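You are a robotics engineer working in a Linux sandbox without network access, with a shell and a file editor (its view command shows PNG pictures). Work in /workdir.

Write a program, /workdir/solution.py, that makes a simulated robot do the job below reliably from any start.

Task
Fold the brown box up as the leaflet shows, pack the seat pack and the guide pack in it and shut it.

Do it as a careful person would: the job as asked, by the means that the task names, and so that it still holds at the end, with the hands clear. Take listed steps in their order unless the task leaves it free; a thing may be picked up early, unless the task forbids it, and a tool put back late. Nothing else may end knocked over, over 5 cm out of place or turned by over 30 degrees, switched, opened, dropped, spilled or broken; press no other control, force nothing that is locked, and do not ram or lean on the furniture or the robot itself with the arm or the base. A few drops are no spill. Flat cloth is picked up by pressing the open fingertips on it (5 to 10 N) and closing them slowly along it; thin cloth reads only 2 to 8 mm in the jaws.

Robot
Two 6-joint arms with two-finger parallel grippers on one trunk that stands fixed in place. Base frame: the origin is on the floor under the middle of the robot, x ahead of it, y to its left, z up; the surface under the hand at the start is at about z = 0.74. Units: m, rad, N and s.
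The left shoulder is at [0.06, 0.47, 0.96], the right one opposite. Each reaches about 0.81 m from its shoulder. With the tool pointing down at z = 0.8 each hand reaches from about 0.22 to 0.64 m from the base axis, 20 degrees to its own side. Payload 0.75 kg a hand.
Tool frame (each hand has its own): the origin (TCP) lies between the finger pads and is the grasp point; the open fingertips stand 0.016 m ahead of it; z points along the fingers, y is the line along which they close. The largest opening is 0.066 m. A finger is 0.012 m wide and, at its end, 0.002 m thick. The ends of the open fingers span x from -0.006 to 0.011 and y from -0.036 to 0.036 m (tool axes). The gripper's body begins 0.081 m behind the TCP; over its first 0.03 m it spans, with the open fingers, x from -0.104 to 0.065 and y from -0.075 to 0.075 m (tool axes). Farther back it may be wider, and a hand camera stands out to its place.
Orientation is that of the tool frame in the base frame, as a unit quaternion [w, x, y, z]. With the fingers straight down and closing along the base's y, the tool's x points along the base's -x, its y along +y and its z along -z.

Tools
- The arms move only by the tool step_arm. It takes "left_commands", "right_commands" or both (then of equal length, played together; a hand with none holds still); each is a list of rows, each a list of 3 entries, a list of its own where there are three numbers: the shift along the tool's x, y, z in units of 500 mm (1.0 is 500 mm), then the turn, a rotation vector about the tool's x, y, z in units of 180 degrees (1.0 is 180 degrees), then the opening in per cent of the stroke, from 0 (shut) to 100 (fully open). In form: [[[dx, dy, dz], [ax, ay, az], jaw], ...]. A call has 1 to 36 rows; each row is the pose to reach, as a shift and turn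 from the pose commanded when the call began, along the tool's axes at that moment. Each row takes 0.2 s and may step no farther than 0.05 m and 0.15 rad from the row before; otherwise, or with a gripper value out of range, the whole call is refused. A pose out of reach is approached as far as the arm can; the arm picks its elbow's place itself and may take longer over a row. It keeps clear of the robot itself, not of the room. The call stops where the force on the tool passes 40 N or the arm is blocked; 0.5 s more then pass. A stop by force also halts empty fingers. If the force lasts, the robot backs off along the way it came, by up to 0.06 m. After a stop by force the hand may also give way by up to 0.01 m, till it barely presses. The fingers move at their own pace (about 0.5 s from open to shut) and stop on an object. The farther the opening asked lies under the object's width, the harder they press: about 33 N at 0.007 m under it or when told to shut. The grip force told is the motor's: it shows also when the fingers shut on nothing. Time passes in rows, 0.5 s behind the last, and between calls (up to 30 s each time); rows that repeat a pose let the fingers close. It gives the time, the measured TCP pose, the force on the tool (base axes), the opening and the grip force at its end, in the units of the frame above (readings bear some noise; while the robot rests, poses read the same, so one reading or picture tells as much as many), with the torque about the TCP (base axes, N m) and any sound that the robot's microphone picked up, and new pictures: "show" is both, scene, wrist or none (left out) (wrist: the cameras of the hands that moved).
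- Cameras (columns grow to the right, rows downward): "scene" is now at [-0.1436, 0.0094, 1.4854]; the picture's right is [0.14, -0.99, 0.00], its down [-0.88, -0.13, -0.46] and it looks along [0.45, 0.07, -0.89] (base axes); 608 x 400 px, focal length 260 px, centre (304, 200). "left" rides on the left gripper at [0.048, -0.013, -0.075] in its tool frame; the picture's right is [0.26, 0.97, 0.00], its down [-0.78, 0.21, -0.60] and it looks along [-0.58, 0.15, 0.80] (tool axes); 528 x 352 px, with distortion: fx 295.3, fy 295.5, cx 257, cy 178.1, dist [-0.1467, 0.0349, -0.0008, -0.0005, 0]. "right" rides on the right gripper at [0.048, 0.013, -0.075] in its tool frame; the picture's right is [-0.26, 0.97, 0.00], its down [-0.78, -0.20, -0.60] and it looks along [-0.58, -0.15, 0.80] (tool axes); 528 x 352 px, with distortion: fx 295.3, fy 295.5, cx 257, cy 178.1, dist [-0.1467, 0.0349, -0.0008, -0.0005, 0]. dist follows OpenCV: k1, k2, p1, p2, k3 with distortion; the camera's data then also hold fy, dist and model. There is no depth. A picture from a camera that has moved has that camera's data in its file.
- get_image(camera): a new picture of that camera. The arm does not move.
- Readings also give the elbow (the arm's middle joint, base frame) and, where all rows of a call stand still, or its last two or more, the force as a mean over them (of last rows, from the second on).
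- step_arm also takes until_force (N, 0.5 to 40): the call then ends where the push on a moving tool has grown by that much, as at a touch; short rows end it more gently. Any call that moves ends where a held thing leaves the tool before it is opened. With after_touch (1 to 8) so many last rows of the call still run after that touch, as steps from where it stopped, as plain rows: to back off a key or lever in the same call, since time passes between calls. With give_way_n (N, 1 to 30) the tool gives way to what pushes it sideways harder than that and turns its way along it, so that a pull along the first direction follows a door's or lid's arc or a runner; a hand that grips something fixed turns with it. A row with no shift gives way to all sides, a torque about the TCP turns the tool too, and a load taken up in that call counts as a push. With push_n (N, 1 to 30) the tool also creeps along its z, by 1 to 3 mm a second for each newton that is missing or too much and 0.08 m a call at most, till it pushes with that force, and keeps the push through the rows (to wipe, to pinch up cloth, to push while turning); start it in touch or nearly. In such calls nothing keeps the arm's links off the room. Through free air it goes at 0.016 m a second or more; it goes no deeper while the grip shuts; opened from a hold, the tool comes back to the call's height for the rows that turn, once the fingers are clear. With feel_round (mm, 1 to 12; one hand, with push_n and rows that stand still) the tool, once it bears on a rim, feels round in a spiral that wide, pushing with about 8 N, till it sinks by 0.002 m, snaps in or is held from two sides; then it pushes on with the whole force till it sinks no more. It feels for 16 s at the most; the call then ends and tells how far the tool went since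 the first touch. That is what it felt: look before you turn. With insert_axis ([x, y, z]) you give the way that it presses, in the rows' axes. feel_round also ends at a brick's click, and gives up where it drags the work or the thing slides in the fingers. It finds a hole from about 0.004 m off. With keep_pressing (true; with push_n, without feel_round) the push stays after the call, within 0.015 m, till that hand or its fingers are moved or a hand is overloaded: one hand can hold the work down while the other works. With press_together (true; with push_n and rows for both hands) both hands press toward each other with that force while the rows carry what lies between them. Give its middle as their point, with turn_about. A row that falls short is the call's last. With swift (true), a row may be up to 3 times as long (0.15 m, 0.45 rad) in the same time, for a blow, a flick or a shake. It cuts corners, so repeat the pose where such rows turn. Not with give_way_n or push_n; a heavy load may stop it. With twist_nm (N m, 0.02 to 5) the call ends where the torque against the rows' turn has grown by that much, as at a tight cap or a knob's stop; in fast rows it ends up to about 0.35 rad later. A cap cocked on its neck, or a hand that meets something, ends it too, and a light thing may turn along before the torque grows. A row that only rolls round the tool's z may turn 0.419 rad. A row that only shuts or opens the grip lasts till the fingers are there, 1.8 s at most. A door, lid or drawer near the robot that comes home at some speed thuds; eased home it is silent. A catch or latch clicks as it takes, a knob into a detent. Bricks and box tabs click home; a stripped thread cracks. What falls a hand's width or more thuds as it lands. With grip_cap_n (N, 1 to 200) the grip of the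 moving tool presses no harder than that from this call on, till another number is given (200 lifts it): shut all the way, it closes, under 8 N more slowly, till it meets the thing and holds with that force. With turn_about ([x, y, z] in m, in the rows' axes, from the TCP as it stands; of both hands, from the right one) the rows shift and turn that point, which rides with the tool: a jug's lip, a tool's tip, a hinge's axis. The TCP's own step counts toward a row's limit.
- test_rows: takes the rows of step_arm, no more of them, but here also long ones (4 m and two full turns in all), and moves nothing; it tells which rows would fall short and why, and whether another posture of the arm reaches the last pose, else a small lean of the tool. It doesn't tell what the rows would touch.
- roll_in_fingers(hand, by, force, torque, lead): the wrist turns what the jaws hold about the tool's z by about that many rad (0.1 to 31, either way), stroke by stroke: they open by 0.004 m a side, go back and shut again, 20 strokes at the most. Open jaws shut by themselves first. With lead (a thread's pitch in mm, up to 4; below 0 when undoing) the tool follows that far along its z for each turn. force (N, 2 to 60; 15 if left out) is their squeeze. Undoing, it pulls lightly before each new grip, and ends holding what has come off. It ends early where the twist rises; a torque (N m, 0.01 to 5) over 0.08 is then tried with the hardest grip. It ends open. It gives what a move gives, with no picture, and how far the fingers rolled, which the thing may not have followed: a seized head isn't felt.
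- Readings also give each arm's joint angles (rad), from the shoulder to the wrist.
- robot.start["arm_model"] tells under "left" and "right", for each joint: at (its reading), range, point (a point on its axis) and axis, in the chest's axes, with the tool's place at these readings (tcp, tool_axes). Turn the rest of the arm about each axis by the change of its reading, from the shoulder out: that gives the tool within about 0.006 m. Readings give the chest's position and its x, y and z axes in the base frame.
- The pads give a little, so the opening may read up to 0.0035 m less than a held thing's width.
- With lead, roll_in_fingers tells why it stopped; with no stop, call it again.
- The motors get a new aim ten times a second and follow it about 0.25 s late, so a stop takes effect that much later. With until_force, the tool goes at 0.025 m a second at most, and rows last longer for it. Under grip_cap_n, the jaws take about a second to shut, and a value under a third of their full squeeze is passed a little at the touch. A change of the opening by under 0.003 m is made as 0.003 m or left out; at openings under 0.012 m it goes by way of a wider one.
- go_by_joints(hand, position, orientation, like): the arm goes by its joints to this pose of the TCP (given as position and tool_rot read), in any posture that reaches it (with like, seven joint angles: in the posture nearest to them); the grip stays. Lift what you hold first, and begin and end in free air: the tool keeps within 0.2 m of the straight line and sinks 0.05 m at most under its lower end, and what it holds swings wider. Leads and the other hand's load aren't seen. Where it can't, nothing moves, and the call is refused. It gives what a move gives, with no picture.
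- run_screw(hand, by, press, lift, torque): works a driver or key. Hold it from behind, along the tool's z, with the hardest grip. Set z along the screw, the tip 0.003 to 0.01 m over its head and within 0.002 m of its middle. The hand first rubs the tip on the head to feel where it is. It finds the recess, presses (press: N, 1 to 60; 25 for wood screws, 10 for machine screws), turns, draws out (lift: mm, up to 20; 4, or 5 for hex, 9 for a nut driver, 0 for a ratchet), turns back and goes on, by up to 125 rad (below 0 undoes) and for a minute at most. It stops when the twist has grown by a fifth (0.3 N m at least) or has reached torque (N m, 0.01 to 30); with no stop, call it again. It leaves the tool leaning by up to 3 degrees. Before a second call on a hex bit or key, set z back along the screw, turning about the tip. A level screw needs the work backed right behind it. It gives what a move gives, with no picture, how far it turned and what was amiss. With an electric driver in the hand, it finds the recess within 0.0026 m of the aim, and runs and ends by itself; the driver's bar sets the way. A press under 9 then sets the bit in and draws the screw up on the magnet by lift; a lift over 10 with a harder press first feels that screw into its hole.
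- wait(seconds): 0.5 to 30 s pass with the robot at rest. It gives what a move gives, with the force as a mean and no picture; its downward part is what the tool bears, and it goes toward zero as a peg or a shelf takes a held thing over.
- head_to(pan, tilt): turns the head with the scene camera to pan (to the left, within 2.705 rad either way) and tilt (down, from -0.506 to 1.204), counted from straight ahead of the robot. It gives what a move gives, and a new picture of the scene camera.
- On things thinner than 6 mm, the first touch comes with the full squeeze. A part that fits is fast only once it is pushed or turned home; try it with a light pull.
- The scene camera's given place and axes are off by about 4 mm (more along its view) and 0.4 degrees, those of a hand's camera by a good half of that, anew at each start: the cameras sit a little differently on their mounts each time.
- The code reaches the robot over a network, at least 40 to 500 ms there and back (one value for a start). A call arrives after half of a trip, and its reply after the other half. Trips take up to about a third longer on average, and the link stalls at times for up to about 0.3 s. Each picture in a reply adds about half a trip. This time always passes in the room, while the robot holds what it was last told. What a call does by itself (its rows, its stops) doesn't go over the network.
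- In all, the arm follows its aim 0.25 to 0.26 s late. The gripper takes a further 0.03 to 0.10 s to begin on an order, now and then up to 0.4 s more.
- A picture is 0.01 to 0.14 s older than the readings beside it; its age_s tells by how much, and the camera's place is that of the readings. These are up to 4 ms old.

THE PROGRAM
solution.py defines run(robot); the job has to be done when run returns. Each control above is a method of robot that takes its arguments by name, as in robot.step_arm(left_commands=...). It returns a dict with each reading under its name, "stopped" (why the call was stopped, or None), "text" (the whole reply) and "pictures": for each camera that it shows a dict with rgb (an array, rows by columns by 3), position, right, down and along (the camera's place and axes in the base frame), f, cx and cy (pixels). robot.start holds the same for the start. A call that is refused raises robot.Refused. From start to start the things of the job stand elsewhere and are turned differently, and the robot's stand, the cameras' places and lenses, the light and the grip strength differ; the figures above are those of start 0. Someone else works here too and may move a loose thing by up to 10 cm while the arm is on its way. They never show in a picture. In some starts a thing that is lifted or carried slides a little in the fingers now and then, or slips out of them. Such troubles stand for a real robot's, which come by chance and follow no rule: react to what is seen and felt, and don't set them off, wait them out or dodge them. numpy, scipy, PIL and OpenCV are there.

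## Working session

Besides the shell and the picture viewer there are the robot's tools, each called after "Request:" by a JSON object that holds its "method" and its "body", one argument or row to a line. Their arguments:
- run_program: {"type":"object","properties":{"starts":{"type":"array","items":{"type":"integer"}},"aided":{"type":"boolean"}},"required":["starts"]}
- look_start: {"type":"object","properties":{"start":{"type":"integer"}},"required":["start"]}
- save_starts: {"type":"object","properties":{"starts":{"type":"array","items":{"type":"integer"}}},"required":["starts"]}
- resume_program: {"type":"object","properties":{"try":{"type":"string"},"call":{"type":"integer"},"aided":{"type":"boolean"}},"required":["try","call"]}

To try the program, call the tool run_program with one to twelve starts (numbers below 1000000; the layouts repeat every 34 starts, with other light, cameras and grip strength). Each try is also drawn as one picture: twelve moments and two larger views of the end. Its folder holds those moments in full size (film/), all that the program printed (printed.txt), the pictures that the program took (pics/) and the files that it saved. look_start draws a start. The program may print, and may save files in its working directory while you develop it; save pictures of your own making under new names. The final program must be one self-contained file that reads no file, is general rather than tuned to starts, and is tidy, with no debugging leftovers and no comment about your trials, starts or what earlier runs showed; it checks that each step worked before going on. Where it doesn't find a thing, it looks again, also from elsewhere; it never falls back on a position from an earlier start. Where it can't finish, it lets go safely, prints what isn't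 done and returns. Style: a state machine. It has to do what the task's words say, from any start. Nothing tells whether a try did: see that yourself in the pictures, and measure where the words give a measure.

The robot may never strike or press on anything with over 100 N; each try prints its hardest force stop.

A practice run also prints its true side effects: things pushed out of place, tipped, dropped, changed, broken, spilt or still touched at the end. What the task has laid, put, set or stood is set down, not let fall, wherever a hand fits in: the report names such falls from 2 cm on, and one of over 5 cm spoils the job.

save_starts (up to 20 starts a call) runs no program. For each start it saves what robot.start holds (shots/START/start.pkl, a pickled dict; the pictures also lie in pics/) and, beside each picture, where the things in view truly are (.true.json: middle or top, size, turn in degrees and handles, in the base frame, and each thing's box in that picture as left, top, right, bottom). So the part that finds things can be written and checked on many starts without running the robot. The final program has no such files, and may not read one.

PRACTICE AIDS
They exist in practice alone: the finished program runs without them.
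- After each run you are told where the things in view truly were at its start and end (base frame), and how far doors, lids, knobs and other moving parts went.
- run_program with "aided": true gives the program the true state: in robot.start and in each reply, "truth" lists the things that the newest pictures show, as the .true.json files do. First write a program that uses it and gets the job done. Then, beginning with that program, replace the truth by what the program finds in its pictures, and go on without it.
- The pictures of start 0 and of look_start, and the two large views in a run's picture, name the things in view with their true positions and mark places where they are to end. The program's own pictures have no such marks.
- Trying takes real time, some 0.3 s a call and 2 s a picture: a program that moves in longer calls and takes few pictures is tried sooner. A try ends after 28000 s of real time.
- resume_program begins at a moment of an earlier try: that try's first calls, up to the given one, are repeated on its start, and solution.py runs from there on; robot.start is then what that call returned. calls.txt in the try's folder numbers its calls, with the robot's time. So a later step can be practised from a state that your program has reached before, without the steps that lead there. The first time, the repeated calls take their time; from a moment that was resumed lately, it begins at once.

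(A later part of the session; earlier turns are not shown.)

```bash
cd /workdir; cat src/b_arm.py src/d_rig.py
```

```text
# ---------------------------------------------------------------- the arms

JOINTS = [0, 1, 3, 4, 5, 6]                                # readings that belong to real joints
STIFFNESS = np.array([135., 215., 220., 30., 68., 20.])    # of the joints, N m per rad
STICKING = np.array([1, .2, .5, 1, 1, 1])                  # share of their friction met while pressing
TIP = np.array([0.003, 0, 0.0172])                         # middle of the fingertips in the tool frame
FINGER = [(0, (-6, 5), (0, 2)), (-48, (-21, 14), (3, 23)), (-70, (-31, 24), (5, 27)), (-97, (-25, 15), (6, 27))]


def wrench(force):
    return np.r_[force, np.zeros(6 - len(force))]


def opening(gap):
    """Per cent of the stroke that leaves this many millimetres between the fingertips."""
    return float(np.clip((gap - 2) / .66, 0, 100))


class Chain:
    """Forward and inverse kinematics of one arm."""

    def __init__(self, start, hand):
        model = start['arm_model'][hand]
        chest, A = np.array(start['chest position']), np.array(start['chest axes']).T
        self.zero, self.limits = np.array(model['at'])[JOINTS], np.array(model['range'])[JOINTS]
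        self.points = np.array(model['point'])[JOINTS] @ A.T + chest
        self.axes = np.array([unit(axis) for axis in np.array(model['axis'])[JOINTS] @ A.T])
        self.tcp, self.tool = A @ model['tcp'] + chest, orthonormal(np.array(model['tool_axes']) @ A.T)
        p, R, points, axis = self.forward(np.zeros(6))
        up = axis[0] * np.sign(axis[0][2])
        self.mount = axes(up, np.cross(axis[1], up))
        self.signs = np.sign([axis[0] @ up, 1, axis[2] @ axis[1], axis[3] @ up, axis[4] @ axis[1], axis[5] @ up])
        self.shoulder, self.hand, self.rest = points[1], R.T @ (p - points[4]), self.mount.T @ R
        elbow = self.mount.T @ (points[2] - points[1])
        self.upper, self.fore = norm(elbow), norm(points[4] - points[2])
        self.bend = np.arctan2(elbow[0], elbow[2])

    def forward(self, q):
        """The TCP's pose, and a point on each joint's axis and that axis."""
        R, t, points, axis = np.eye(3), np.zeros(3), [], []
        for point, direction, angle in zip(self.points, self.axes, q - self.zero):
            points.append(R @ point + t)
            axis.append(R @ direction)
            turn = turned(axis[-1] * angle)
            R, t = turn @ R, turn @ (t - points[-1]) + points[-1]
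        return R @ self.tcp + t, R @ self.tool, np.array(points), np.array(axis)

    def jacobian(self, q, offset=FREE):
        p, R, points, axis = self.forward(q)
        return np.vstack([np.cross(axis, p + R @ offset - points).T, axis.T])

    def inverse(self, p, R, near=None):
        """Joint angles for a pose of the TCP, and by how much they miss it."""
        wrist = self.mount.T @ (p - R @ self.hand - self.shoulder)
        a, b = self.upper, self.fore
        d = min(norm(wrist), a + b)
        pan, slope = np.arctan2(wrist[1], wrist[0]), np.arctan2(np.hypot(*wrist[:2]), wrist[2])
        upper = slope - np.arccos(np.clip((a * a + d * d - b * b) / (2 * a * d), -1, 1))
        fore = slope + np.arccos(np.clip((b * b + d * d - a * a) / (2 * b * d), -1, 1))
        M = turned(-Y * fore) @ turned(-Z * pan) @ self.mount.T @ R @ self.rest.T
        twist, pitch, roll = np.arctan2(M[1, 2], M[0, 2]), np.arccos(np.clip(M[2, 2], -1, 1)), np.arctan2(M[2, 1], -M[2, 0])
        options = [wrap(np.array([pan, upper - self.bend, fore - upper + self.bend, twist + flip, pitch * sign, roll + flip]))
                   * self.signs for flip, sign in ((0, 1), (np.pi, -1))]
        if near is None:
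            q = min(options, key=lambda c: abs(c[3]) + 9 * (abs(c[5]) > 3))
        else:
            q = min(options, key=lambda c: np.abs(wrap(c - near)).sum())
        beyond = np.maximum(np.maximum(self.limits[:, 0] - q, q - self.limits[:, 1]), 0).sum()
        return q, norm(wrist) - d + .2 * beyond


class Arm:
    """One arm: its readings, its last command, and how both differ from where its fingertips are."""

    def __init__(self, start, name):
        self.name, self.chain = name, Chain(start, name)
        self.offset = np.zeros(6)                                   # true joint angles less their readings
        self.low = np.radians([-.25, 0, -.2, -.3, -.3, -.4])        # how far the joints rest from their aims
        self.high = np.radians([.25, .5, .8, .3, .35, .4])
        self.read(start)
        self.jaw = 100.
        self.settle()

    def read(self, reply):
        w, x, y, z = reply[self.name + '_tool_rot']
        self.reading = np.array(reply[self.name + '_position']), Rotation.from_quat([x, y, z, w]).as_matrix()
        self.width = reply[self.name + '_width'] * 1e3
        q = np.array(reply[self.name + '_joint angles'])[JOINTS]
        p, R = self.chain.forward(q)[:2]
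        weight = np.repeat([1e4, 7e2], 3)
        error = np.r_[self.reading[0] - p, rotvec(self.reading[1] @ R.T)]
        A = np.vstack([self.chain.jacobian(q) * weight[:, None], np.eye(6) * 1e3])
        self.q = q + np.linalg.lstsq(A, np.r_[weight * error, np.zeros(6)], rcond=None)[0]

    def settle(self):
        """Take the measured pose as the commanded one, as the robot does after a stop."""
        self.command, self.goal, self.drag, self.force = self.reading, self.q, np.zeros(6), np.zeros(6)

    def pose(self, q=None):
        """Where the fingertips truly are."""
        p, R = self.chain.forward((self.q if q is None else q) + self.offset)[:2]
        return p + R @ TIP, R

    def aim(self):
        return self.pose(self.goal)

    def solve(self, p, R, near=None):
        q, miss = self.chain.inverse(p - R @ TIP, R, None if near is None else near + self.offset)
        return q - self.offset, miss

    def reach(self, p, R, near=None):
        q, miss = self.solve(p, R, near)
        if miss > 1e-3:
            raise Trouble('the %s hand cannot reach %s' % (self.name, p.round(3)))
        return q

    def reach_of(self, p, R):
        """How far the wrist is from the shoulder."""
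        return norm(p - R @ (TIP + self.chain.hand) - self.chain.shoulder)

    def margin(self, poses):
        """How far (rad) a path keeps from the joints' limits and from a stretched wrist."""
        q, worst = None, 1.
        for p, R in poses:
            last, (q, miss) = q, self.solve(p, R, q)
            room = np.minimum(q - self.chain.limits[:, 0], self.chain.limits[:, 1] - q).min()
            jump = 0 if last is None else np.abs(q - last).max()
            worst = min(worst, room - 20 * miss, abs(q[4]) - .15, 2 - jump)
        return worst

    def slack(self, q):
        """Middle and half width of the lag that sag and friction leave in each joint."""
        chain, high = self.chain, self.high.copy()
        high[1] += .077 * (chain.upper * np.sin(q[1] + chain.bend) + chain.fore * np.sin(q[1] + q[2]))
        return (self.low + high) / 2, (high - self.low) / 2

    def commands(self, rows):
        """The TCP commands that bring the fingertips through these rows with their forces."""
        q, out = self.goal if self.force.any() else self.q, []
        for p, R, jaw, force in rows:
            last, q = q, self.reach(p, R, q)
            if force[2] < -7:
                self.drag = np.clip((q - last) / np.radians(.3), -1, 1) * STICKING
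            else:
                self.drag = np.clip(self.drag + (q - last) / np.radians(.12), -1, 1)
            middle, half = self.slack(q)
            spring = self.chain.jacobian(q + self.offset, TIP).T @ wrench(force) / STIFFNESS
            out.append((*self.chain.forward(q - middle + self.drag * half + spring)[:2], jaw))
        self.goal, self.force = q, wrench(rows[-1][3])
        return out

    def learn(self, before):
        """After a move through free air, note how far each joint that moved has lagged."""
        middle, half = self.slack(self.q)
        lag = self.q - self.chain.inverse(*self.command, self.q)[0] - middle + self.drag * half
        moved = (self.goal - before) * self.drag > np.radians(.6)
        for j in np.flatnonzero(moved & (np.abs(self.drag) == 1)):
            if j not in (3, 5) or abs(self.q[4]) > .5:
                (self.low if self.drag[j] > 0 else self.high)[j] += .3 * np.clip(lag[j], -.005, .005)

    def solids(self):
        """The hand's parts as convex solids in the base frame."""
        half, camera = self.width / 2, 13 if self.name == RIGHT else -13
        parts = [np.vstack([cuboid(xs, [s * (half + y) for y in ys], [z]) for z, xs, ys in FINGER[i:i + 2]])
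                 for s in (1, -1) for i in range(3)]
        parts += [cuboid((-34, 24), (-75, 75), (-130, -97)), cuboid((-109, -30), (-24, 24), (-158, -106)),
                  cuboid((-35, 25), (-27, 27), (-235, -130)), cuboid((24, 60), (camera - 11, camera + 11), (-102, -82))]
        p, R = self.pose()
        return [part @ R.T * 1e-3 + p for part in parts]

    def links(self):
        points, block = self.chain.forward(self.q + self.offset)[2], cuboid(*[(-.035, .035)] * 3)
        return [np.r_[block + points[i], block + points[j]] for i, j in ((1, 2), (2, 4))]



# ---------------------------------------------------------------- moving

class Path:
    """Rows for one hand: the pose of its fingertips, their opening and the force that they exert."""

    def __init__(self, hand):
        self.hand, self.rows = hand, []
        (self.p, self.R), self.jaw, self.force = hand.aim(), hand.jaw, hand.force

    def add(self, p, R, jaw=None, force=FREE):
        self.p, self.R, self.jaw, self.force = p, R, self.jaw if jaw is None else jaw, wrench(force)
        self.rows.append((p, R, self.jaw, self.force))
        return self

    def through(self, rows):
        for row in rows:
            self.add(*row)
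        return self

    def stay(self, count, jaw=None):
        return self.through([(self.p, self.R, jaw, self.force)] * count)

    def to(self, p=None, R=None, jaw=None, force=FREE, step=.02, turn=.1):
        """A straight line, along which the force changes too."""
        p0, R0, force0 = self.p, self.R, self.force
        shift, twist = FREE if p is None else p - p0, FREE if R is None else rotvec(R @ R0.T)
        change = wrench(force) - force0
        rows = max(norm(shift) / step, norm(twist) / turn, norm(change) / 4, .1)
        return self.through((p0 + shift * k, turned(twist * k) @ R0, jaw, force0 + change * k)
                            for k in steps(0, 1, 1 / rows))

    def by(self, shift, **options):
        return self.to(self.p + shift, **options)

    def back(self, distance, **options):
        return self.by(-self.R[:, 2] * distance, **options)

    def swing(self, p, R, jaw):
        """A straight line on which the hand turns the way round that its joints allow."""
        hand, p0 = self.hand, self.p
        first, last = hand.reach(self.p, self.R, hand.goal), hand.reach(p, R)
        rows = max(np.abs(last - first).max() / .12, norm(p - self.p) / .035, .1)
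        return self.through((p0 + (p - p0) * k, hand.pose(first + (last - first) * k)[1], jaw)
                            for k in steps(0, 1, 1 / rows))

    def play(self, free=False, **options):
        hand, before = self.hand, self.hand.q
        hand.send(hand.commands(self.rows), **options)
        if free:
            hand.learn(before)


class Hand(Arm):
    """An arm that can be moved."""

    def __init__(self, rig, name):
        super().__init__(rig.robot.start, name)
        self.rig, self.side = rig, 1 if name == LEFT else -1

    def path(self):
        return Path(self)

    def jump(self, p, R):
        """Go by the joints through free air. The robot and this program then agree on the command."""
        q = self.reach(p, R)
        command = self.chain.forward(q - self.slack(q)[0])[:2]
        x, y, z, w = Rotation.from_matrix(command[1]).as_quat().tolist()
        for _ in range(3):
            reply = self.rig.call('go_by_joints', hand=self.name, position=command[0].tolist(),
                                  orientation=[w, x, y, z], like=np.insert(q, 2, 0).tolist())
            self.settle()
            if not reply['stopped']:
                self.command, self.goal = command, q
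                return
        raise Trouble('the %s hand was stopped: %s' % (self.name, reply['stopped']))

    def split(self, commands):
        """The same way in steps that the robot takes."""
        out, (p0, R0) = [], self.command
        for p, R, jaw in commands:
            twist = rotvec(R @ R0.T)
            rows = max(norm(p - p0) / .049, norm(twist) / .148, .1)
            out += [(p0 + (p - p0) * k, turned(twist * k) @ R0, jaw) for k in steps(0, 1, 1 / rows)]
            p0, R0 = p, R
        return out

    def send(self, commands, laden=False, **options):
        """Play TCP commands. The robot also stops when card slides out from between the fingers;
        unless a load should stay there, the rest is played all the same."""
        other, stops = self.rig.hands[RIGHT if self.name == LEFT else LEFT], 0
        while commands:
            commands, (p0, R0), held = self.split(commands), self.command, other.command
            rows = [[((p - p0) @ R0 / .5).tolist(), (rotvec(R0.T @ R) / np.pi).tolist(), float(jaw)]
                    for p, R, jaw in commands[:36]]
            reply = self.rig.call('step_arm', **{self.name + '_commands': rows}, **options)
            self.command, self.jaw = commands[len(rows) - 1][:2], rows[-1][2]
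            slip = re.search(r'in row (\d+).*left the tool', reply['stopped'] or '')
            if slip and not laden and stops < 5:
                self.command, other.command = self.reading, other.reading
                commands, stops = commands[max(int(slip[1]) - 2, 0):], stops + 1
                if other.force.any():
                    other.send([(*held, other.jaw)], laden=True)
            elif reply['stopped'] or 'out of reach' in reply['text']:
                for hand in (self, other) if reply['stopped'] else (self,):
                    hand.settle()
                raise Trouble('the %s hand was stopped: %s' % (self.name, reply['stopped'] or 'out of reach'))
            else:
                commands = commands[36:]

    def track(self, rows, lead=FREE, chunk=3):
        """Play rows a few at a time; a lead over them takes up what the fingertips lag. Gives that lead."""
        for i in range(0, len(rows), chunk):
            part = rows[i:i + chunk]
            self.path().through((p + lead, *rest) for p, *rest in part).play()
            lead = lead + .7 * (part[-1][0] - self.pose()[0])
            lead = lead * .02 / max(norm(lead), .02)
        return lead

    def travel(self, p, R, jaw, height, **options):
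        """Up to this height, across and down. Wide turns of the wrist are made on the hand's own side."""
        def raised(point):
            return np.r_[point[:2], max(point[2], height)]

        def aside(point):
            return np.array([point[0], self.side * max(self.side * point[1], .18), max(point[2], height + .04)])
        path = self.path()
        path.to(raised(path.p))
        if np.abs(self.reach(p, R) - self.goal)[3:].max() > .5:
            path.to(aside(path.p), step=.035).swing(aside(p), R, jaw)
        path.to(raised(p), R, jaw, step=.035).to(p).play(free=True, **options)


class Rig:
    """The robot with its hands, cameras and microphone."""

    def __init__(self, robot):
        self.robot, self.clicks = robot, 0
        self.hands = {name: Hand(self, name) for name in HANDS}

    def call(self, tool, **arguments):
        try:
            reply = getattr(self.robot, tool)(**arguments)
        except self.robot.Refused as refusal:
            raise Trouble('%s was refused: %s' % (tool, refusal))
        if 'left_position' in reply:
            for hand in self.hands.values():
                hand.read(reply)
        self.clicks += reply['text'].count('click')
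        return reply

    def look(self, camera):
        return View(camera, self.call('get_image', camera=camera)['pictures'][camera], self.hands.get(camera))

    def wait(self, seconds):
        self.call('wait', seconds=seconds)
```

```bash
cd /workdir; cat src/c_sight.py src/e_bench.py
```

```text
# ---------------------------------------------------------------- seeing

NEAR = 0.02                                                # nothing nearer to a camera is drawn
CELL = 0.004                                               # of the plan view of the table
PLAN = np.stack(np.broadcast_arrays(np.arange(0, .95, CELL)[:, None], np.arange(-.9, .7, CELL), TABLE), -1)
WORKSPACE = cuboid((.28, .6), (-.6, .33), [TABLE])


def sample(image, pixels):
    flat = np.asarray(pixels, np.float32).reshape(len(pixels), -1, 2)
    return cv2.remap(image, flat[..., 0], flat[..., 1], cv2.INTER_LINEAR).reshape(pixels.shape[:-1])


class View:
    """One picture, freed of its distortion, and the place of the camera that took it."""

    def __init__(self, camera, picture, arm=None):
        self.camera, self.arm, self.f = camera, arm, picture['f']
        self.given = np.array(picture['position'], float), orthonormal([picture[k] for k in ('right', 'down', 'along')])
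        self.origin, self.R = self.given
        rgb = np.asarray(picture['rgb'])
        rim = 24 if 'dist' in picture else 0
        self.shape = rgb.shape[0] + 2 * rim, rgb.shape[1] + 2 * rim
        self.centre = np.array([picture['cx'], picture['cy']]) + rim
        lens = np.array([[self.f, 0, picture['cx']], [0, picture.get('fy', self.f), picture['cy']], [0, 0, 1]])
        ideal = np.array([[self.f, 0, self.centre[0]], [0, self.f, self.centre[1]], [0, 0, 1]])
        maps = cv2.initUndistortRectifyMap(lens, np.array(picture.get('dist', [0] * 5), float), None, ideal,
                                           self.shape[::-1], cv2.CV_32FC1)
        colour = cv2.remap(cv2.GaussianBlur(rgb.astype(np.float32), (0, 0), .6), *maps, cv2.INTER_LINEAR)
        tone = np.log((colour + 10) / (285 - colour))      # undoes the paling of bright colours
        self.warmth = (tone @ [1, -.6, -.4]).astype(np.float32)
        self.green = (tone @ [-.5, 1, -.5]).astype(np.float32)
        self.light = colour.mean(2)
        self.inside = cv2.erode(cv2.remap(np.ones(rgb.shape[:2], np.uint8), *maps, cv2.INTER_NEAREST),
                                np.ones((5, 5)), borderValue=0) > 0
        self.dark = self.light < .45 * np.percentile(self.light[self.inside], 85)
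        if arm:
            self.q = arm.q

    def place(self, mount, offset=None):
        """Put the camera where errors of its mount and of the arm's joints take it."""
        origin, R = self.given
        if self.arm:
            p0, R0 = self.arm.chain.forward(self.q)[:2]
            p1, R1, self.joint_points, self.joint_axes = self.arm.chain.forward(self.q + offset)
            origin, R = p1 + R1 @ R0.T @ (origin - p0), R1 @ R0.T @ R
        self.origin, self.R = origin + R @ mount[:3], R @ turned(mount[3:])

    def project(self, points):
        seen = (points - self.origin) @ self.R
        return self.f * seen[..., :2] / np.maximum(seen[..., 2:], 1e-3) + self.centre

    def hull(self, solid):
        """The corners of a convex solid that make its outline in the picture, in order."""
        depth = (solid - self.origin) @ self.R[:, 2] - NEAR
        ahead = depth > 0
        if not ahead.any():
            return solid[:0]
        if not ahead.all():
            share = (depth[ahead, None] / (depth[ahead, None] - depth[~ahead]))[..., None]
            solid = np.r_[solid[ahead], (solid[ahead, None] * (1 - share) + solid[~ahead] * share).reshape(-1, 3)]
        return solid[cv2.convexHull(self.project(solid).astype(np.float32), returnPoints=False).ravel()]

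    def fill(self, hulls):
        mask = np.zeros(self.shape, np.uint8)
        for hull in hulls:
            if len(hull):
                cv2.fillConvexPoly(mask, np.round(self.project(hull) * 4).astype(np.int32), 1, shift=2)
        return mask

    def mask(self, solids, grow=0):
        mask = self.fill([self.hull(solid) for solid in solids])
        return cv2.dilate(mask, np.ones((2 * grow + 1,) * 2)) > 0

    def classify(self, thing, hidden, anywhere):
        """Score each pixel from 1, coloured like the thing, to -1; 0 is for what tells nothing."""
        known, solids = self.inside & ~hidden, thing.solids().values()
        tone = thing.tint[0] * self.warmth + thing.tint[1] * self.green
        self.known = known
        if anywhere:
            inner = outer = tone[known & ~self.dark & self.mask([WORKSPACE])]
        else:
            within, around = self.mask(solids), self.mask(solids, 40 if self.arm else 12)
            inner, outer = (tone[known & ~self.dark & part] for part in (within, around & ~within))
        if len(outer) < 100:
            self.score = np.zeros(self.shape, np.float32)
            return
        low = np.percentile(outer, 30 if len(thing.panels) > 1 else 55)
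        low = np.median(outer[np.abs(outer - low) < .2])
        inner = inner[inner > low + .3]
        high = np.median(inner) if len(inner) > 20 else low + .7
        score = np.clip((tone - low) / np.clip((high - low) / 2, .22, .55) - 1, -1, 1)
        shade = cv2.morphologyEx((self.dark & (score < 0)).astype(np.uint8), cv2.MORPH_OPEN, np.ones((5, 5)))
        self.score = (score * (known & (cv2.dilate(shade, np.ones((5, 5))) == 0))).astype(np.float32)

    def plans(self):
        """Plan views of the table with the scores for the thing, and with those for bare table."""
        greens = self.green[self.known & self.mask([WORKSPACE])]
        level = np.percentile(greens, 70) if len(greens) else 0
        bare = (np.clip(1 + (self.green - level) / .08, -1, 1) * self.known).astype(np.float32)
        ahead = (PLAN - self.origin) @ self.R[:, 2] > NEAR
        return [sample(image, self.project(PLAN)) * ahead for image in (self.score, bare)]

    def match(self, thing, plans):
        """Where the thing, turned as it is, best matches the plan views, and how well."""
        shadows = [(self.origin + (solid - self.origin) * ((TABLE - self.origin[2]) / (solid[:, 2:] - self.origin[2]))
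                    - thing.middle)[:, 1::-1] / CELL for solid in thing.solids().values()]
        first = np.floor(np.vstack(shadows).min(0)) - 6
        shape = np.zeros((np.vstack(shadows).max(0) - first + 7).astype(int)[::-1], np.uint8)
        for shadow in shadows:
            cv2.fillConvexPoly(shape, cv2.convexHull(np.round((shadow - first) * 4).astype(np.int32)), 1, shift=2)
        shape = shape.astype(np.float32)
        ring = (cv2.dilate(shape, np.ones((9, 9))) - shape) / 2
        merits = [cv2.matchTemplate(plan, template, cv2.TM_CCORR) for plan, template in zip(plans, (shape - ring, ring))]
        _, merit, _, best = cv2.minMaxLoc(sum(merits))
        x, y = PLAN[0, 0, :2] + (best - first)[::-1] * CELL
        return merit, thing.placed(x, y, thing['yaw']).state

    def outline(self, thing):
        """Points along the thing's outline: their panel, place, pixel and outward normal."""
        hulls = {name: self.hull(solid) for name, solid in thing.solids().items()}
        self.covered = self.fill(hulls.values())
        start, end = np.vstack(list(hulls.values())), np.vstack([np.roll(h, -1, 0) for h in hulls.values()])
        owner = np.repeat(np.arange(len(hulls)), [len(h) for h in hulls.values()])
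        count = (np.linalg.norm(end - start, axis=1) / .005).astype(int)
        edge = np.repeat(np.arange(len(count)), count)
        share = (np.arange(len(edge)) - np.repeat(np.cumsum(count) - count, count) + .5) / count[edge]
        points = start[edge] + (end - start)[edge] * share[:, None]
        pixels, along = self.project(points), (self.project(end) - self.project(start))[edge]
        normals = along[:, ::-1] * [1, -1] / np.maximum(np.linalg.norm(along, axis=1), 1e-6)[:, None]
        keep = (pixels > 3).all(1) & (pixels < np.array(self.shape[::-1]) - 4).all(1)
        beside = np.round(pixels[keep] + 2.2 * normals[keep]).astype(int)
        keep[keep] = self.covered[beside[:, 1], beside[:, 0]] == 0
        return owner[edge][keep], points[keep], pixels[keep], normals[keep]

    def edges(self, pixels, normals, radius):
        """How far out along each normal the thing's colour ends, and how clearly."""
        pitch = max(radius / 8, .5)
        reach, side = int(round(radius / pitch)), max(3, int(round(2 / pitch)))
        line = np.arange(-reach - side + .5, reach + side) * pitch
        image = self.score if pitch < 1.5 else cv2.blur(self.score, (int(pitch) | 1,) * 2)
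        profile = sample(image, pixels[:, None] + line[:, None] * normals[:, None])
        sums = np.c_[np.zeros(len(pixels)), np.cumsum(profile, 1)]
        means = (sums[:, side:] - sums[:, :-side]) / side
        inner, outer = means[:, :-side], means[:, side:]
        shifts = np.arange(-reach, reach + 1) * pitch
        step = (inner - outer) / 2 * ((inner > .15) & (outer < -.1))
        best = np.argmax(step * (1 - .3 * (shifts / radius) ** 2), 1)
        rows = np.arange(len(best))
        window = best[:, None] + np.arange(2 * side)
        top, bottom = profile[rows, best][:, None], profile[rows, best + 2 * side - 1][:, None]
        share = np.clip((profile[rows[:, None], window] - bottom) / np.maximum(top - bottom, .3), 0, 1)
        known = np.abs(profile[:, reach:reach + 2 * side]).min(1) > 0
        return shifts[best] + (share.sum(1) - side) * pitch, step[rows, best], known


class Sight:
    """A Kalman filter over the things, the joints' offsets and the cameras' mounts.

    It fits the things' outlines to pictures. Each camera also has small errors that hold only
    for the posture of its last look."""

    OFFSETS = np.radians([.8, .8, .8, 2.5, 1.5, 3.])
    POSTURE = {SCENE: np.repeat([.0007, .0007], 3), **dict.fromkeys(HANDS, np.radians([.1, .1, .15, .4, .3, .4]))}

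    def __init__(self, arms, things):
        self.arms, self.things = arms, things
        spread = {('mount', SCENE): np.repeat([.005, .008], 3), ('posture', SCENE): self.POSTURE[SCENE]}
        for hand in HANDS:
            spread['mount', hand] = np.repeat([.0025, .004], 3)
            spread['offsets', hand], spread['posture', hand] = self.OFFSETS, self.POSTURE[hand]
        for thing in things:
            spread[thing.name] = np.r_[.01, .01, .0005, 5., np.full(len(thing.keys) - 4, .1)]
        ends = np.cumsum([len(values) for values in spread.values()])
        self.index = {key: np.arange(end - len(values), end) for (key, values), end in zip(spread.items(), ends)}
        self.P = np.diag(np.concatenate(list(spread.values())) ** 2)
        self.x = np.zeros(len(self.P))
        self.known = set()

    def forget(self, index, spread):
        self.P[index, :] = self.P[:, index] = 0
        self.P[index, index] = np.square(spread)

    def loosen(self, thing, shift=0., turn=0., creases=()):
        """The thing may have moved, and these creases may have any angle within their spreads."""
        index = self.index[thing.name]
        self.P[index[[0, 1, 3]], index[[0, 1, 3]]] += np.square([shift, shift, turn])
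        for name, spread in dict(creases).items():
            self.forget(index[thing.keys.index(name)], spread)

    def remount(self, camera):
        self.P[self.index['mount', camera], self.index['mount', camera]] += np.repeat([.002, .004], 3) ** 2

    def spread(self, thing, key):
        i = self.index[thing.name][thing.keys.index(key)]
        return self.P[i, i] ** .5

    def joint_offsets(self, x, hand):
        return x[self.index['offsets', hand]] + x[self.index['posture', hand]]

    def arrange(self, x, thing, views):
        for view in views:
            mount = x[self.index['mount', view.camera]]
            if view.arm:
                view.place(mount, self.joint_offsets(x, view.camera))
            else:
                view.place(mount + x[self.index['posture', SCENE]])
        return thing.but(dict(zip(thing.keys, x[self.index[thing.name]])))

    def slopes(self, thing, view, owner, points, pixels, normals):
        """How far each outline point moves along its normal, in pixels, with each unknown."""
        depth = (points - view.origin) @ view.R[:, 2]
        push = np.c_[normals * view.f, -((pixels - view.centre) * normals).sum(1)] / depth[:, None] @ view.R.T
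        moment = np.cross(points, push)

        def about(pivot, axis):
            return moment @ axis - push @ np.cross(axis, pivot)
        J, index = np.zeros((len(points), len(self.x))), self.index[thing.name]
        J[:, index[:3]], J[:, index[3]] = push, np.radians(about(thing.middle, Z))
        for i, crease in zip(index[4:], thing.keys[4:]):
            (R, origin), piece = thing.frame(crease), thing.panels[crease]
            carried = np.array([thing.carries(crease, name) for name in thing.panels])[owner]
            J[:, i] = np.radians(about(origin + R @ piece['pivot'], R @ piece['axis'])) * carried
        J[:, self.index['mount', view.camera]] = -np.c_[push @ view.R, (moment - np.cross(view.origin, push)) @ view.R]
        if view.arm:
            joints = -np.column_stack([about(*joint) for joint in zip(view.joint_points, view.joint_axes)])
            J[:, self.index['offsets', view.camera]] = J[:, self.index['posture', view.camera]] = joints
        else:
            J[:, self.index['posture', SCENE]] = J[:, self.index['mount', SCENE]]
        return J, view.f / depth * 1e-3

    def descend(self, thing, views, prior, x):
        """Fit the outline from one first guess, from wide searches to narrow ones."""
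        information, P = np.linalg.inv(self.P), self.P
        for widest in (40, 28, 20, 14, 10, 7, 5, 4, 3, 3):
            now, H, g, fits = self.arrange(x, thing, views), information.copy(), information @ (prior - x), []
            for view in views:
                owner, points, pixels, normals = view.outline(now)
                if len(points) < 4:
                    continue
                J, scale = self.slopes(now, view, owner, points, pixels, normals)
                radius = np.clip(2.5 * np.sqrt(np.percentile(((J @ self.P) * J).sum(1), 80)), 3, widest)
                miss, clear, known = view.edges(pixels, normals, radius)
                noise = np.hypot(.3 + radius / 15, .5 * scale)
                weight = np.clip(2 * clear - .3, 0, 1) / (1 + (miss / (.25 * radius + noise)) ** 2) ** 2 / (3 * noise ** 2)
                H += (J.T * weight) @ J
                g += J.T @ (weight * miss)
                fits += list(((clear > .3) & (np.abs(miss) < 1 + 1.5 * scale))[known])
            P = np.linalg.inv(H)
            x = x + P @ g
        now, cover = self.arrange(x, thing, views), 0.
        for view in views:
            view.outline(now)
            cover += (view.score * view.covered).sum() * (norm(now.middle - view.origin) / view.f * 1e3) ** 2
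        surprise = (x - prior) @ information @ (x - prior)
        return dict(x=x, P=P, merit=cover + 15 * (2 * sum(fits) - len(fits)) - 10 * surprise, surprise=surprise,
                    support=np.mean(fits) if len(fits) > 12 else 0., count=len(fits))

    def prepare(self, thing, views, anywhere=False):
        """Mask what may hide the thing or be taken for it, and score the pixels."""
        self.x[self.index[thing.name]] = [thing[key] for key in thing.keys]
        self.arrange(self.x, thing, views)
        others = [solid for other in self.known if other is not thing for solid in other.solids().values()
                  if solid[:, 2].max() > thing['z'] or (solid.min(0) > thing.middle).any()
                  or (solid.max(0) < thing.middle)[:2].any() or anywhere]
        for view in views:
            robot = [solid for arm in self.arms.values()
                     for solid in (arm.solids()[:6] if arm is view.arm else arm.solids() + arm.links())]
            hidden = view.mask(robot, 4 if view.arm else 2) | view.mask(others, 3 if view.arm else 1)
            view.classify(thing, hidden, anywhere)

    def search(self, thing, view, guesses):
        """These guesses, each moved to where it matches the view best; the best come first."""
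        self.prepare(thing, [view], True)
        plans = view.plans()
        matches = [view.match(thing.but(guess), plans) for guess in guesses]
        return [state for _, state in sorted(matches, key=lambda match: -match[0])]

    def locate(self, thing, view):
        """Find a thing that may lie anywhere and be turned any way. Tells whether it was found."""
        several, state, index = len(thing.panels) > 1, thing.state, self.index[thing.name]
        guesses = self.search(thing, view, [{'yaw': yaw} for yaw in (range(-180, 180, 8) if several else range(-90, 90, 30))])
        thing.state = guesses[0]
        self.forget(index[[0, 1, 3]], [.015, .015, 8 if several else 60])
        if not self.fit(thing, [view], guesses[:2] if several else [{'yaw': guess['yaw']} for guess in guesses]):
            thing.state = state
            return False
        self.known.add(thing)
        return True

    def clearance(self, view, thing):
        """How far each cell of the plan view lies from anything but the bare table and this thing."""
        self.prepare(thing, [view], True)
        view.known &= ~view.mask(thing.solids().values(), 3)
        blocked = cv2.blur(view.plans()[1], (9, 9)) < -.1
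        return cv2.distanceTransform((~blocked).astype(np.uint8), cv2.DIST_L2, 5) * CELL

    def fit(self, thing, views, guesses=({},), least=.6):
        """Update all from these views. Tells whether the thing's outline was found in them."""
        for view in views:
            self.x[self.index['posture', view.camera]] = 0
            self.forget(self.index['posture', view.camera], self.POSTURE[view.camera])
        self.prepare(thing, views)
        trials = []
        for guess in guesses:
            x = self.x.copy()
            x[self.index[thing.name]] = [thing.but(guess)[key] for key in thing.keys]
            trials.append(self.descend(thing, views, self.x, x))
        self.last = best = max(trials, key=lambda trial: trial['merit'])
        if best['support'] < least:
            return False
        self.x, self.P = best['x'], (best['P'] + best['P'].T) / 2
        thing.state = self.arrange(self.x, thing, views).state
        for hand, arm in self.arms.items():
            arm.offset = self.joint_offsets(self.x, hand)
        return True



# ---------------------------------------------------------------- skills

class Bench:
    """The robot at its table: finding things, going to them, gripping them and moving the box about."""

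    def __init__(self, robot):
        self.rig = Rig(robot)
        self.left, self.right = self.hands = self.rig.hands[LEFT], self.rig.hands[RIGHT]
        self.box = Thing('brown box', blank_panels(), (1, 0))
        self.packs = [pack('guide pack', 60, 46, 20, (1, 1)), pack('seat pack', 78, 42, 24, (-1, -2))]
        self.sight = Sight(self.rig.hands, [self.box] + self.packs)

    # Looking

    def see(self, thing, *hands, shift=.002, turn=1., creases=(), guesses=({},)):
        """Fit a thing, near where it was, to new pictures from the head and these hands."""
        views = [self.rig.look(camera) for camera in [SCENE] + [hand.name for hand in hands]]
        self.sight.loosen(thing, shift, turn, creases)
        if shift > .01:
            guesses = self.sight.search(thing, views[0], guesses)[:5]
        if not self.sight.fit(thing, views, guesses):
            raise Lost(thing)

    def find(self, thing):
        """Search the whole table for a thing, from the head and, failing that, from elsewhere."""
        for camera, pan in ((SCENE, None), (SCENE, .25), (SCENE, -.25), (LEFT, 0), (RIGHT, None)):
            if pan is not None:
                self.rig.call('head_to', pan=pan, tilt=1.1)
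                self.sight.remount(SCENE)
            if camera != SCENE:
                self.watch(self.rig.hands[camera])
            if self.sight.locate(thing, self.rig.look(camera)):
                return
        raise Trouble('the %s is not to be seen' % thing.name)

    # Going about

    def headroom(self, hand):
        """The height at which a hand passes over all that stands up on its side of the box."""
        corners = self.box.corners()
        if hand is self.left:
            corners = corners[self.box.local(corners)[:, 1] > -75]
        return max(corners[:, 2].max(), TABLE + .02) + .045

    def travel(self, hand, p, R, jaw=100, **options):
        hand.travel(p, R, jaw, self.headroom(hand), **options)

    def park(self, hand):
        """Out of the head's view."""
        hand.jump(np.array([.3, hand.side * .42, 1.]), leaning(-hand.side * 30, 0))

    def watch(self, hand):
        """Clear of the box, with the hand's camera on it."""
        y = hand.side * np.clip(hand.side * self.box['y'] + .32, .15, .45)
        self.travel(hand, np.array([.34, y, .94]), leaning(-hand.side * 75, 0))

    def approach(self, hand, thing, plan, jaw, back=.04, **options):
        """Go to just short of a planned pose and look again. Gives the pose as it is planned now."""
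        p, R = plan()
        self.travel(hand, p - R[:, 2] * back, R, jaw, **options)
        self.see(thing, hand)
        p, R = plan()
        return hand.path().to(p - R[:, 2] * back * .75, R), p

    def press(self, hand, plan, force):
        """Press both open fingertips down."""
        path, p = self.approach(hand, self.box, plan, 100)
        path.to(p + Z * .012).to(p, step=.005).to(force=-Z * force).stay(1).play()

    def lift(self, hand, height=.07):
        hand.path().to(*hand.pose()).by(Z * .01, step=.005).by(Z * (height - .01)).play()

    def grip(self, hand, thing, plan, width, jaw=45, back=.04, cap=25):
        path, p = self.approach(hand, thing, plan, jaw, back, grip_cap_n=cap)
        path.to(p, step=.01).stay(7, jaw=0).play()
        self.check_grip(hand, width)

    def check_grip(self, hand, width):
        if not width[0] < hand.width < width[1]:
            raise Trouble('the %s hand reads a width of %.1f mm' % (hand.name, hand.width))

    def release(self, hand, jaw=35, back=.05):
        hand.path().to().stay(3, jaw).back(back, step=.012).play()

    # Moving the box

    def on_floor(self, u, v, azimuth, tilt):
        """A plan for fingertips on the card, in the box's own axes."""
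        return lambda: (self.box.at(u, v, 1 + 5.7 * abs(sind(tilt))), self.box.R @ leaning(azimuth, tilt))

    def lies_at(self, place, tolerance=1.):
        box = self.box
        miss = box['x'] - place[0], box['y'] - place[1], wrap(box['yaw'] - place[2], 180)
        return (np.abs(miss) < np.array([.01, .02, 5]) * tolerance).all()

    def slide(self, place, tolerance=1.):
        """Drag the box to a place (x, y, yaw) with the right hand's fingertips."""
        box, hand = self.box, self.right
        for _ in range(4):
            if self.lies_at(place, tolerance):
                return
            goal, v = box.placed(*place), -10 if box['side+'] > 45 else CENTROID
            plans = [self.on_floor(0, v, azimuth, tilt) for tilt in (10, 0, 20, 30) for azimuth in (90, 0, 180, 270)]
            plan = max(plans, key=lambda plan: min(hand.margin([plan(), box.carried(plan(), goal)]), .25))
            self.press(hand, plan, 15)
            for _ in range(3):
                self.drag(hand, goal)
                if self.lies_at(place, .7 * tolerance) or hand.margin([box.carried(hand.pose(), goal)]) < .15:
                    break
            self.lift(hand)
            self.see(box, hand, shift=.004, turn=2)
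        if not self.lies_at(place, 2 * tolerance):
            raise Trouble('the box does not slide to its place')

    def drag(self, hand, goal):
        """Card follows a turn of the fingertips only while it slides, so they go to and fro as they turn."""
        box, (p0, R0), down = self.box, hand.pose(), hand.force[:3]
        shift, turn = box.carried((p0, R0), goal)[0] - p0, wrap(goal['yaw'] - box['yaw'], 180)
        strokes = int(max(abs(turn) / 18 - norm(shift) / .15 + .8, 0))
        path, across = hand.path(), unit(R0[:, 0] * [1, 1, 0])
        across *= -np.sign((spin(Z, turn / 2) @ across) @ [.5, 1, 0])
        for k in steps(0, 1, 1 / (norm(shift) / .01 + 14 * strokes + 2)):
            p = p0 + shift * k + spin(Z, turn * k) @ across * .035 * (1 - cosd(360 * strokes * k))
            path.add(p, spin(Z, turn * k) @ R0, force=down + .35 * norm(down) * (p - path.p) / (norm(p - path.p) + .001))
        path.stay(1).play()
        hand.path().to(*hand.pose(), force=down).stay(1).play()
        box.follow((p0, R0), hand.pose())
        self.see(box, shift=.02, turn=3 + abs(turn) / 2,
                 guesses=[{'yaw': box['yaw'] - turn * k} for k in steps(-.1, 1, 6 / max(abs(turn), 6))])

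    def clamp(self, hand, u, tilt):
        """Grip the double front wall from above."""
        def plan():
            return self.box.at(u, 68.2, 22 + 5.5 * abs(sind(tilt))), self.box.R @ leaning(0, tilt)
        self.grip(hand, self.box, plan, (6.5, 11), jaw=50, cap=200)

    def steer(self, hand, place):
        """Take the clamped box to a place and hold it down there."""
        box, start = self.box, hand.pose()
        hand.path().to(*box.carried(hand.aim(), box.placed(*place)), step=.012, turn=.06).to(force=-Z * 6).stay(1).play()
        box.follow(start, hand.pose())
        self.check_grip(hand, (6.5, 11))
```

```bash
cd /workdir; cat dev/wrap.py dev/build.py dev/sum.sh; ls runs | tail -20; ls runs/055_start12
```

```text
# ================================================================ development wrapper
import pickle, sys, traceback, os, time
np.set_printoptions(suppress=True, linewidth=200, precision=2)
NAMES={'front':'front wall','top':'wall top','inner':'inner wall','back':'back wall','lid':'lid','flap':'lid flap','side+':'left side','side-':'right side','front ear+':'left front ear','front ear-':'right front ear','back ear+':'left back ear','back ear-':'right back ear','wing+':'left lid wing','wing-':'right lid wing'}
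def short(k): return k.replace('front ear','fe').replace('back ear','be')
def true_box(truth,box):
    T={t['name'].replace('brown box ',''):t for t in truth}
    if 'brown box' not in T: return box.but({k:T[n]['now'] for k,n in NAMES.items() if n in T})
    b=T['brown box']; out=box.placed(b['centre'][0],b['centre'][1],b['yaw']-180).but({k:T[n]['now'] for k,n in NAMES.items() if n in T}).but({'z':.7415,'tilt':b['tilt']})
    A=[];B=[]
    for k,n in NAMES.items():
        if n in T and k in('front','back','side+','side-'): A.append(box.panels[k]['pivot']); B.append(T[n]['pivot'])
    if len(A)>=3:
        A=np.array(A+[[0,0,0]]);B=np.array(B+[b['centre']]); R=Rotation.align_vectors(B-B.mean(0),A-A.mean(0))[0].as_matrix(); t=B.mean(0)-R@A.mean(0)
        y=np.degrees(np.arctan2(R[1,0],R[0,0])); out=out.placed(t[0],t[1],out['yaw']+np.clip(wrap(y-out['yaw'],180),-.5,.5))
    return out.but({'yaw':wrap(out['yaw'],180)})
class Log:
    def __init__(s,robot):
        s.robot=robot; s.start=robot.start; s.Refused=robot.Refused; s.f=open('log.pkl','wb'); s.n=0; s.t=0; s.notes=[]; s.tb=Thing('box',blank_panels(),0); s.T={}; s.said={}; s.note('start',{},robot.start)
    def note(s,name,k,r):
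        s.t=r.get('time_s',s.t); s.tb=true_box(r.get('truth',[]),s.tb); s.T.update({t['name']:t for t in r.get('truth',[])})
        s.notes+=[l for l in r.get('text','').split('\n') if re.search('heard',l)]+(['STOP '+r['stopped'][:60]] if r.get('stopped') else [])
        if 'left_position' in r: s.last=r
        q=dict(r); q['pictures']={c:{**p,'rgb':cv2.imencode('.png',np.asarray(p['rgb']))[1]} for c,p in r.get('pictures',{}).items()}
        pickle.dump((name,k,q,s.n),s.f); s.f.flush()
    def __getattr__(s,name):
        fn=getattr(s.robot,name)
        def call(**k):
            r=fn(**k); s.n+=1; s.note(name,k,r); return r
        return call
def fmt(v,d=0): return '['+' '.join('%.*f'%(d,x) for x in v)+']'
def tip_force(a):
    mid,half=a.slack(a.q); e=a.q-a.chain.inverse(*a.command,a.q)[0]-mid; w=1/(half*STIFFNESS)
    return np.linalg.lstsq(a.chain.jacobian(a.q+a.offset,TIP)[:3].T*w[:,None],-e*STIFFNESS*w,rcond=None)[0]
ARM=('offset','low','high','jaw','command','goal','drag','force')
OWN=('rig','left','right','hands','box','packs','sight')
def snapshot(j):
    return dict(arms={a.name:{k:getattr(a,k) for k in ARM} for a in j.hands},things=[t.state for t in j.sight.things],x=j.sight.x,P=j.sight.P,known=[t.name for t in j.sight.known],own={k:v for k,v in vars(j).items() if k not in OWN and not callable(v) and not isinstance(v,Thing)})
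def restore(j,s):
    for a in j.hands: vars(a).update(s['arms'][a.name])
    for t,st in zip(j.sight.things,s['things']): t.state=dict(st)
    j.sight.x,j.sight.P=s['x'].copy(),s['P'].copy(); j.sight.known={t for t in j.sight.things if t.name in s["known"]}; vars(j).update(s['own'])
class Enough(Exception): pass
def run(robot):
    if not globals().get('LOUD'): sys.stdout.flush(); sys.stdout=open('out.txt','w',buffering=1)
    L=Log(robot); j=Job(L); first='look'; keep=open('states.pkl','wb'); fits=open('fits.pkl','wb'); t0=time.time()
    if RESUME: L.n,first,s=pickle.loads(RESUME); restore(j,s)
    def who():
        f=sys._getframe(2); out=[]
        while f and len(out)<2:
            n=f.f_code.co_name
            if n not in("_run_code","run_path","play","see",'travel','track','wrapped','run','send','fit','locate') and n[0]!='<': out.append(n)
            f=f.f_back
        return '.'.join(out[::-1])
    def changes():
        b=L.tb; t=' '.join('%s %.0f'%(short(k),b[k]) for k in NAMES if abs(b[k]-L.said.get(k,0))>1.5); L.said.update({k:b[k] for k in NAMES if abs(b[k]-L.said.get(k,0))>1.5})
        pose=np.array([b['x']*1e3,b['y']*1e3,b['yaw']])
        if (np.abs(pose-L.said.get('pose',0))>[1.5,1.5,1]).any(): t='box%s '%fmt(pose)+t; L.said['pose']=pose
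        if b.state.get('tilt',0)>1: t+=' tilt %d'%b['tilt']
        t+=' '+' '.join(L.notes); L.notes.clear(); return t
    play=Path.play
    def played(path,*a,**k):
        try: play(path,*a,**k)
        finally:
            h=path.hand; b=j.box; print('  m',L.n,who(),h.name[0]+fmt(b.local(h.pose()[0]),1),'e'+fmt((h.pose()[0]-path.p)@b.R*1e3),'F'+fmt(tip_force(h)@b.R),'w%.1f'%h.width,changes())
    Path.play=played
    fit=Sight.fit
    def fitted(S,thing,views,guesses=({},),*a,**k):
        pickle.dump((L.n,thing.name,[v.camera for v in views],list(guesses),snapshot(j),L.tb.state),fits); fits.flush(); was=thing.but({})
        ok=fit(S,thing,views,guesses,*a,**k); t=''
        if thing is j.box: b=L.tb; t=' '.join('%s %.0f/%.0f'%(short(k),thing[k],b[k]) for k in NAMES if abs(thing[k]-b[k])>3); half=180
        else: T=L.T.get(thing.name,{'centre':[0,0,0],'yaw':0}); b=thing.placed(*T['centre'][:2],T['yaw']); half=90
        print(' v',L.n,who(),thing.name[:5],''.join(v.camera[0] for v in views),'ok' if ok else 'FAIL','%.2f/%d s%.0f'%(S.last['support'],S.last['count'],S.last['surprise']),'moved'+fmt([*((thing.middle-was.middle)[:2]*1e3),thing['yaw']-was['yaw']]),
              'err'+fmt([*((thing.middle-b.middle)[:2]*1e3),wrap(thing['yaw']-b['yaw'],half)],1) if L.T else fmt([*(thing.middle[:2]*1e3),thing['yaw']])+' '.join('%s %.0f'%(short(k),thing[k]) for k in thing.keys[4:] if abs(thing[k]-was[k])>3),t if L.T else '','|',changes())
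        return ok
    Sight.fit=fitted
    for name in STATES:
        def wrapped(name=name,f=getattr(j,name)):
            pickle.dump((L.n,name,snapshot(j)),keep); keep.flush(); print('##',L.n,name,'t %.0f real %.0f'%(L.t,time.time()-t0),changes())
            if name==UNTIL: raise Enough()
            return f()
        setattr(j,name,wrapped)
    try: j.run(first)
    except Enough: pass
    except Exception: print(traceback.format_exc())
    print('## end',L.n,'t %.0f real %.0f'%(L.t,time.time()-t0),changes(),*[fmt(np.degrees(a.offset),1) for a in j.hands])
"""build.py final | [until=STATE] [from=RUN:CALL]"""
import sys,glob,pickle,re,py_compile
src=''.join(open(f).read() for f in sorted(glob.glob('/workdir/src/*.py'))); o=dict(a.split('=') for a in sys.argv[1:] if '=' in a)
if 'final' not in sys.argv:
    res=None
    if 'from' in o:
        run,call=o['from'].split(':'); f=open(glob.glob('/workdir/runs/%s_*/states.pkl'%run)[0],'rb')
        while True:
            s=pickle.load(f)
            if s[0]==int(call) and s[1]==o.get('state',s[1]): res=pickle.dumps(s); break
    job=src[src.index('class Job'):]; states=['look']+sorted(set(re.findall(r"return '(\w+)'",job))-{'done','look'})
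    src+=open('/workdir/dev/wrap.py').read()+'STATES=%r\nUNTIL=%r\nRESUME=%r\n'%(states,o.get('until'),res)
open('/workdir/solution.py','w').write(src); py_compile.compile('/workdir/solution.py',doraise=True); print('built')
#!/bin/bash
# sum.sh [n]: states and troubles of the last run
cd /workdir; r=$(ls -d runs/*/ | tail -1 | cut -c6-8); r=${1:-$r}
for d in runs/${r}_*; do echo "== $d $(grep '^##' $d/out.txt | awk '{printf "%s:%s ",$3,$2}')$(grep '^## end' $d/out.txt | cut -d' ' -f4-7)"; grep -E "FAIL|^[a-z_]+:|Error|Trouble|Lost" $d/out.txt | cut -c1-190 | head -${N:-8}; done
042_start17
043_start17
044_start17
045_start17
046_start17
047_start17
048_start17
049_start17
050_start17
051_start17
052_start17
053_start17
054_start0
054_start12
054_start20
054_start4
055_start0
055_start12
055_start20
055_start6
calls.txt
film
film.png
fits.pkl
log.pkl
out.txt
pics
printed.txt
solution.py
states.pkl
```

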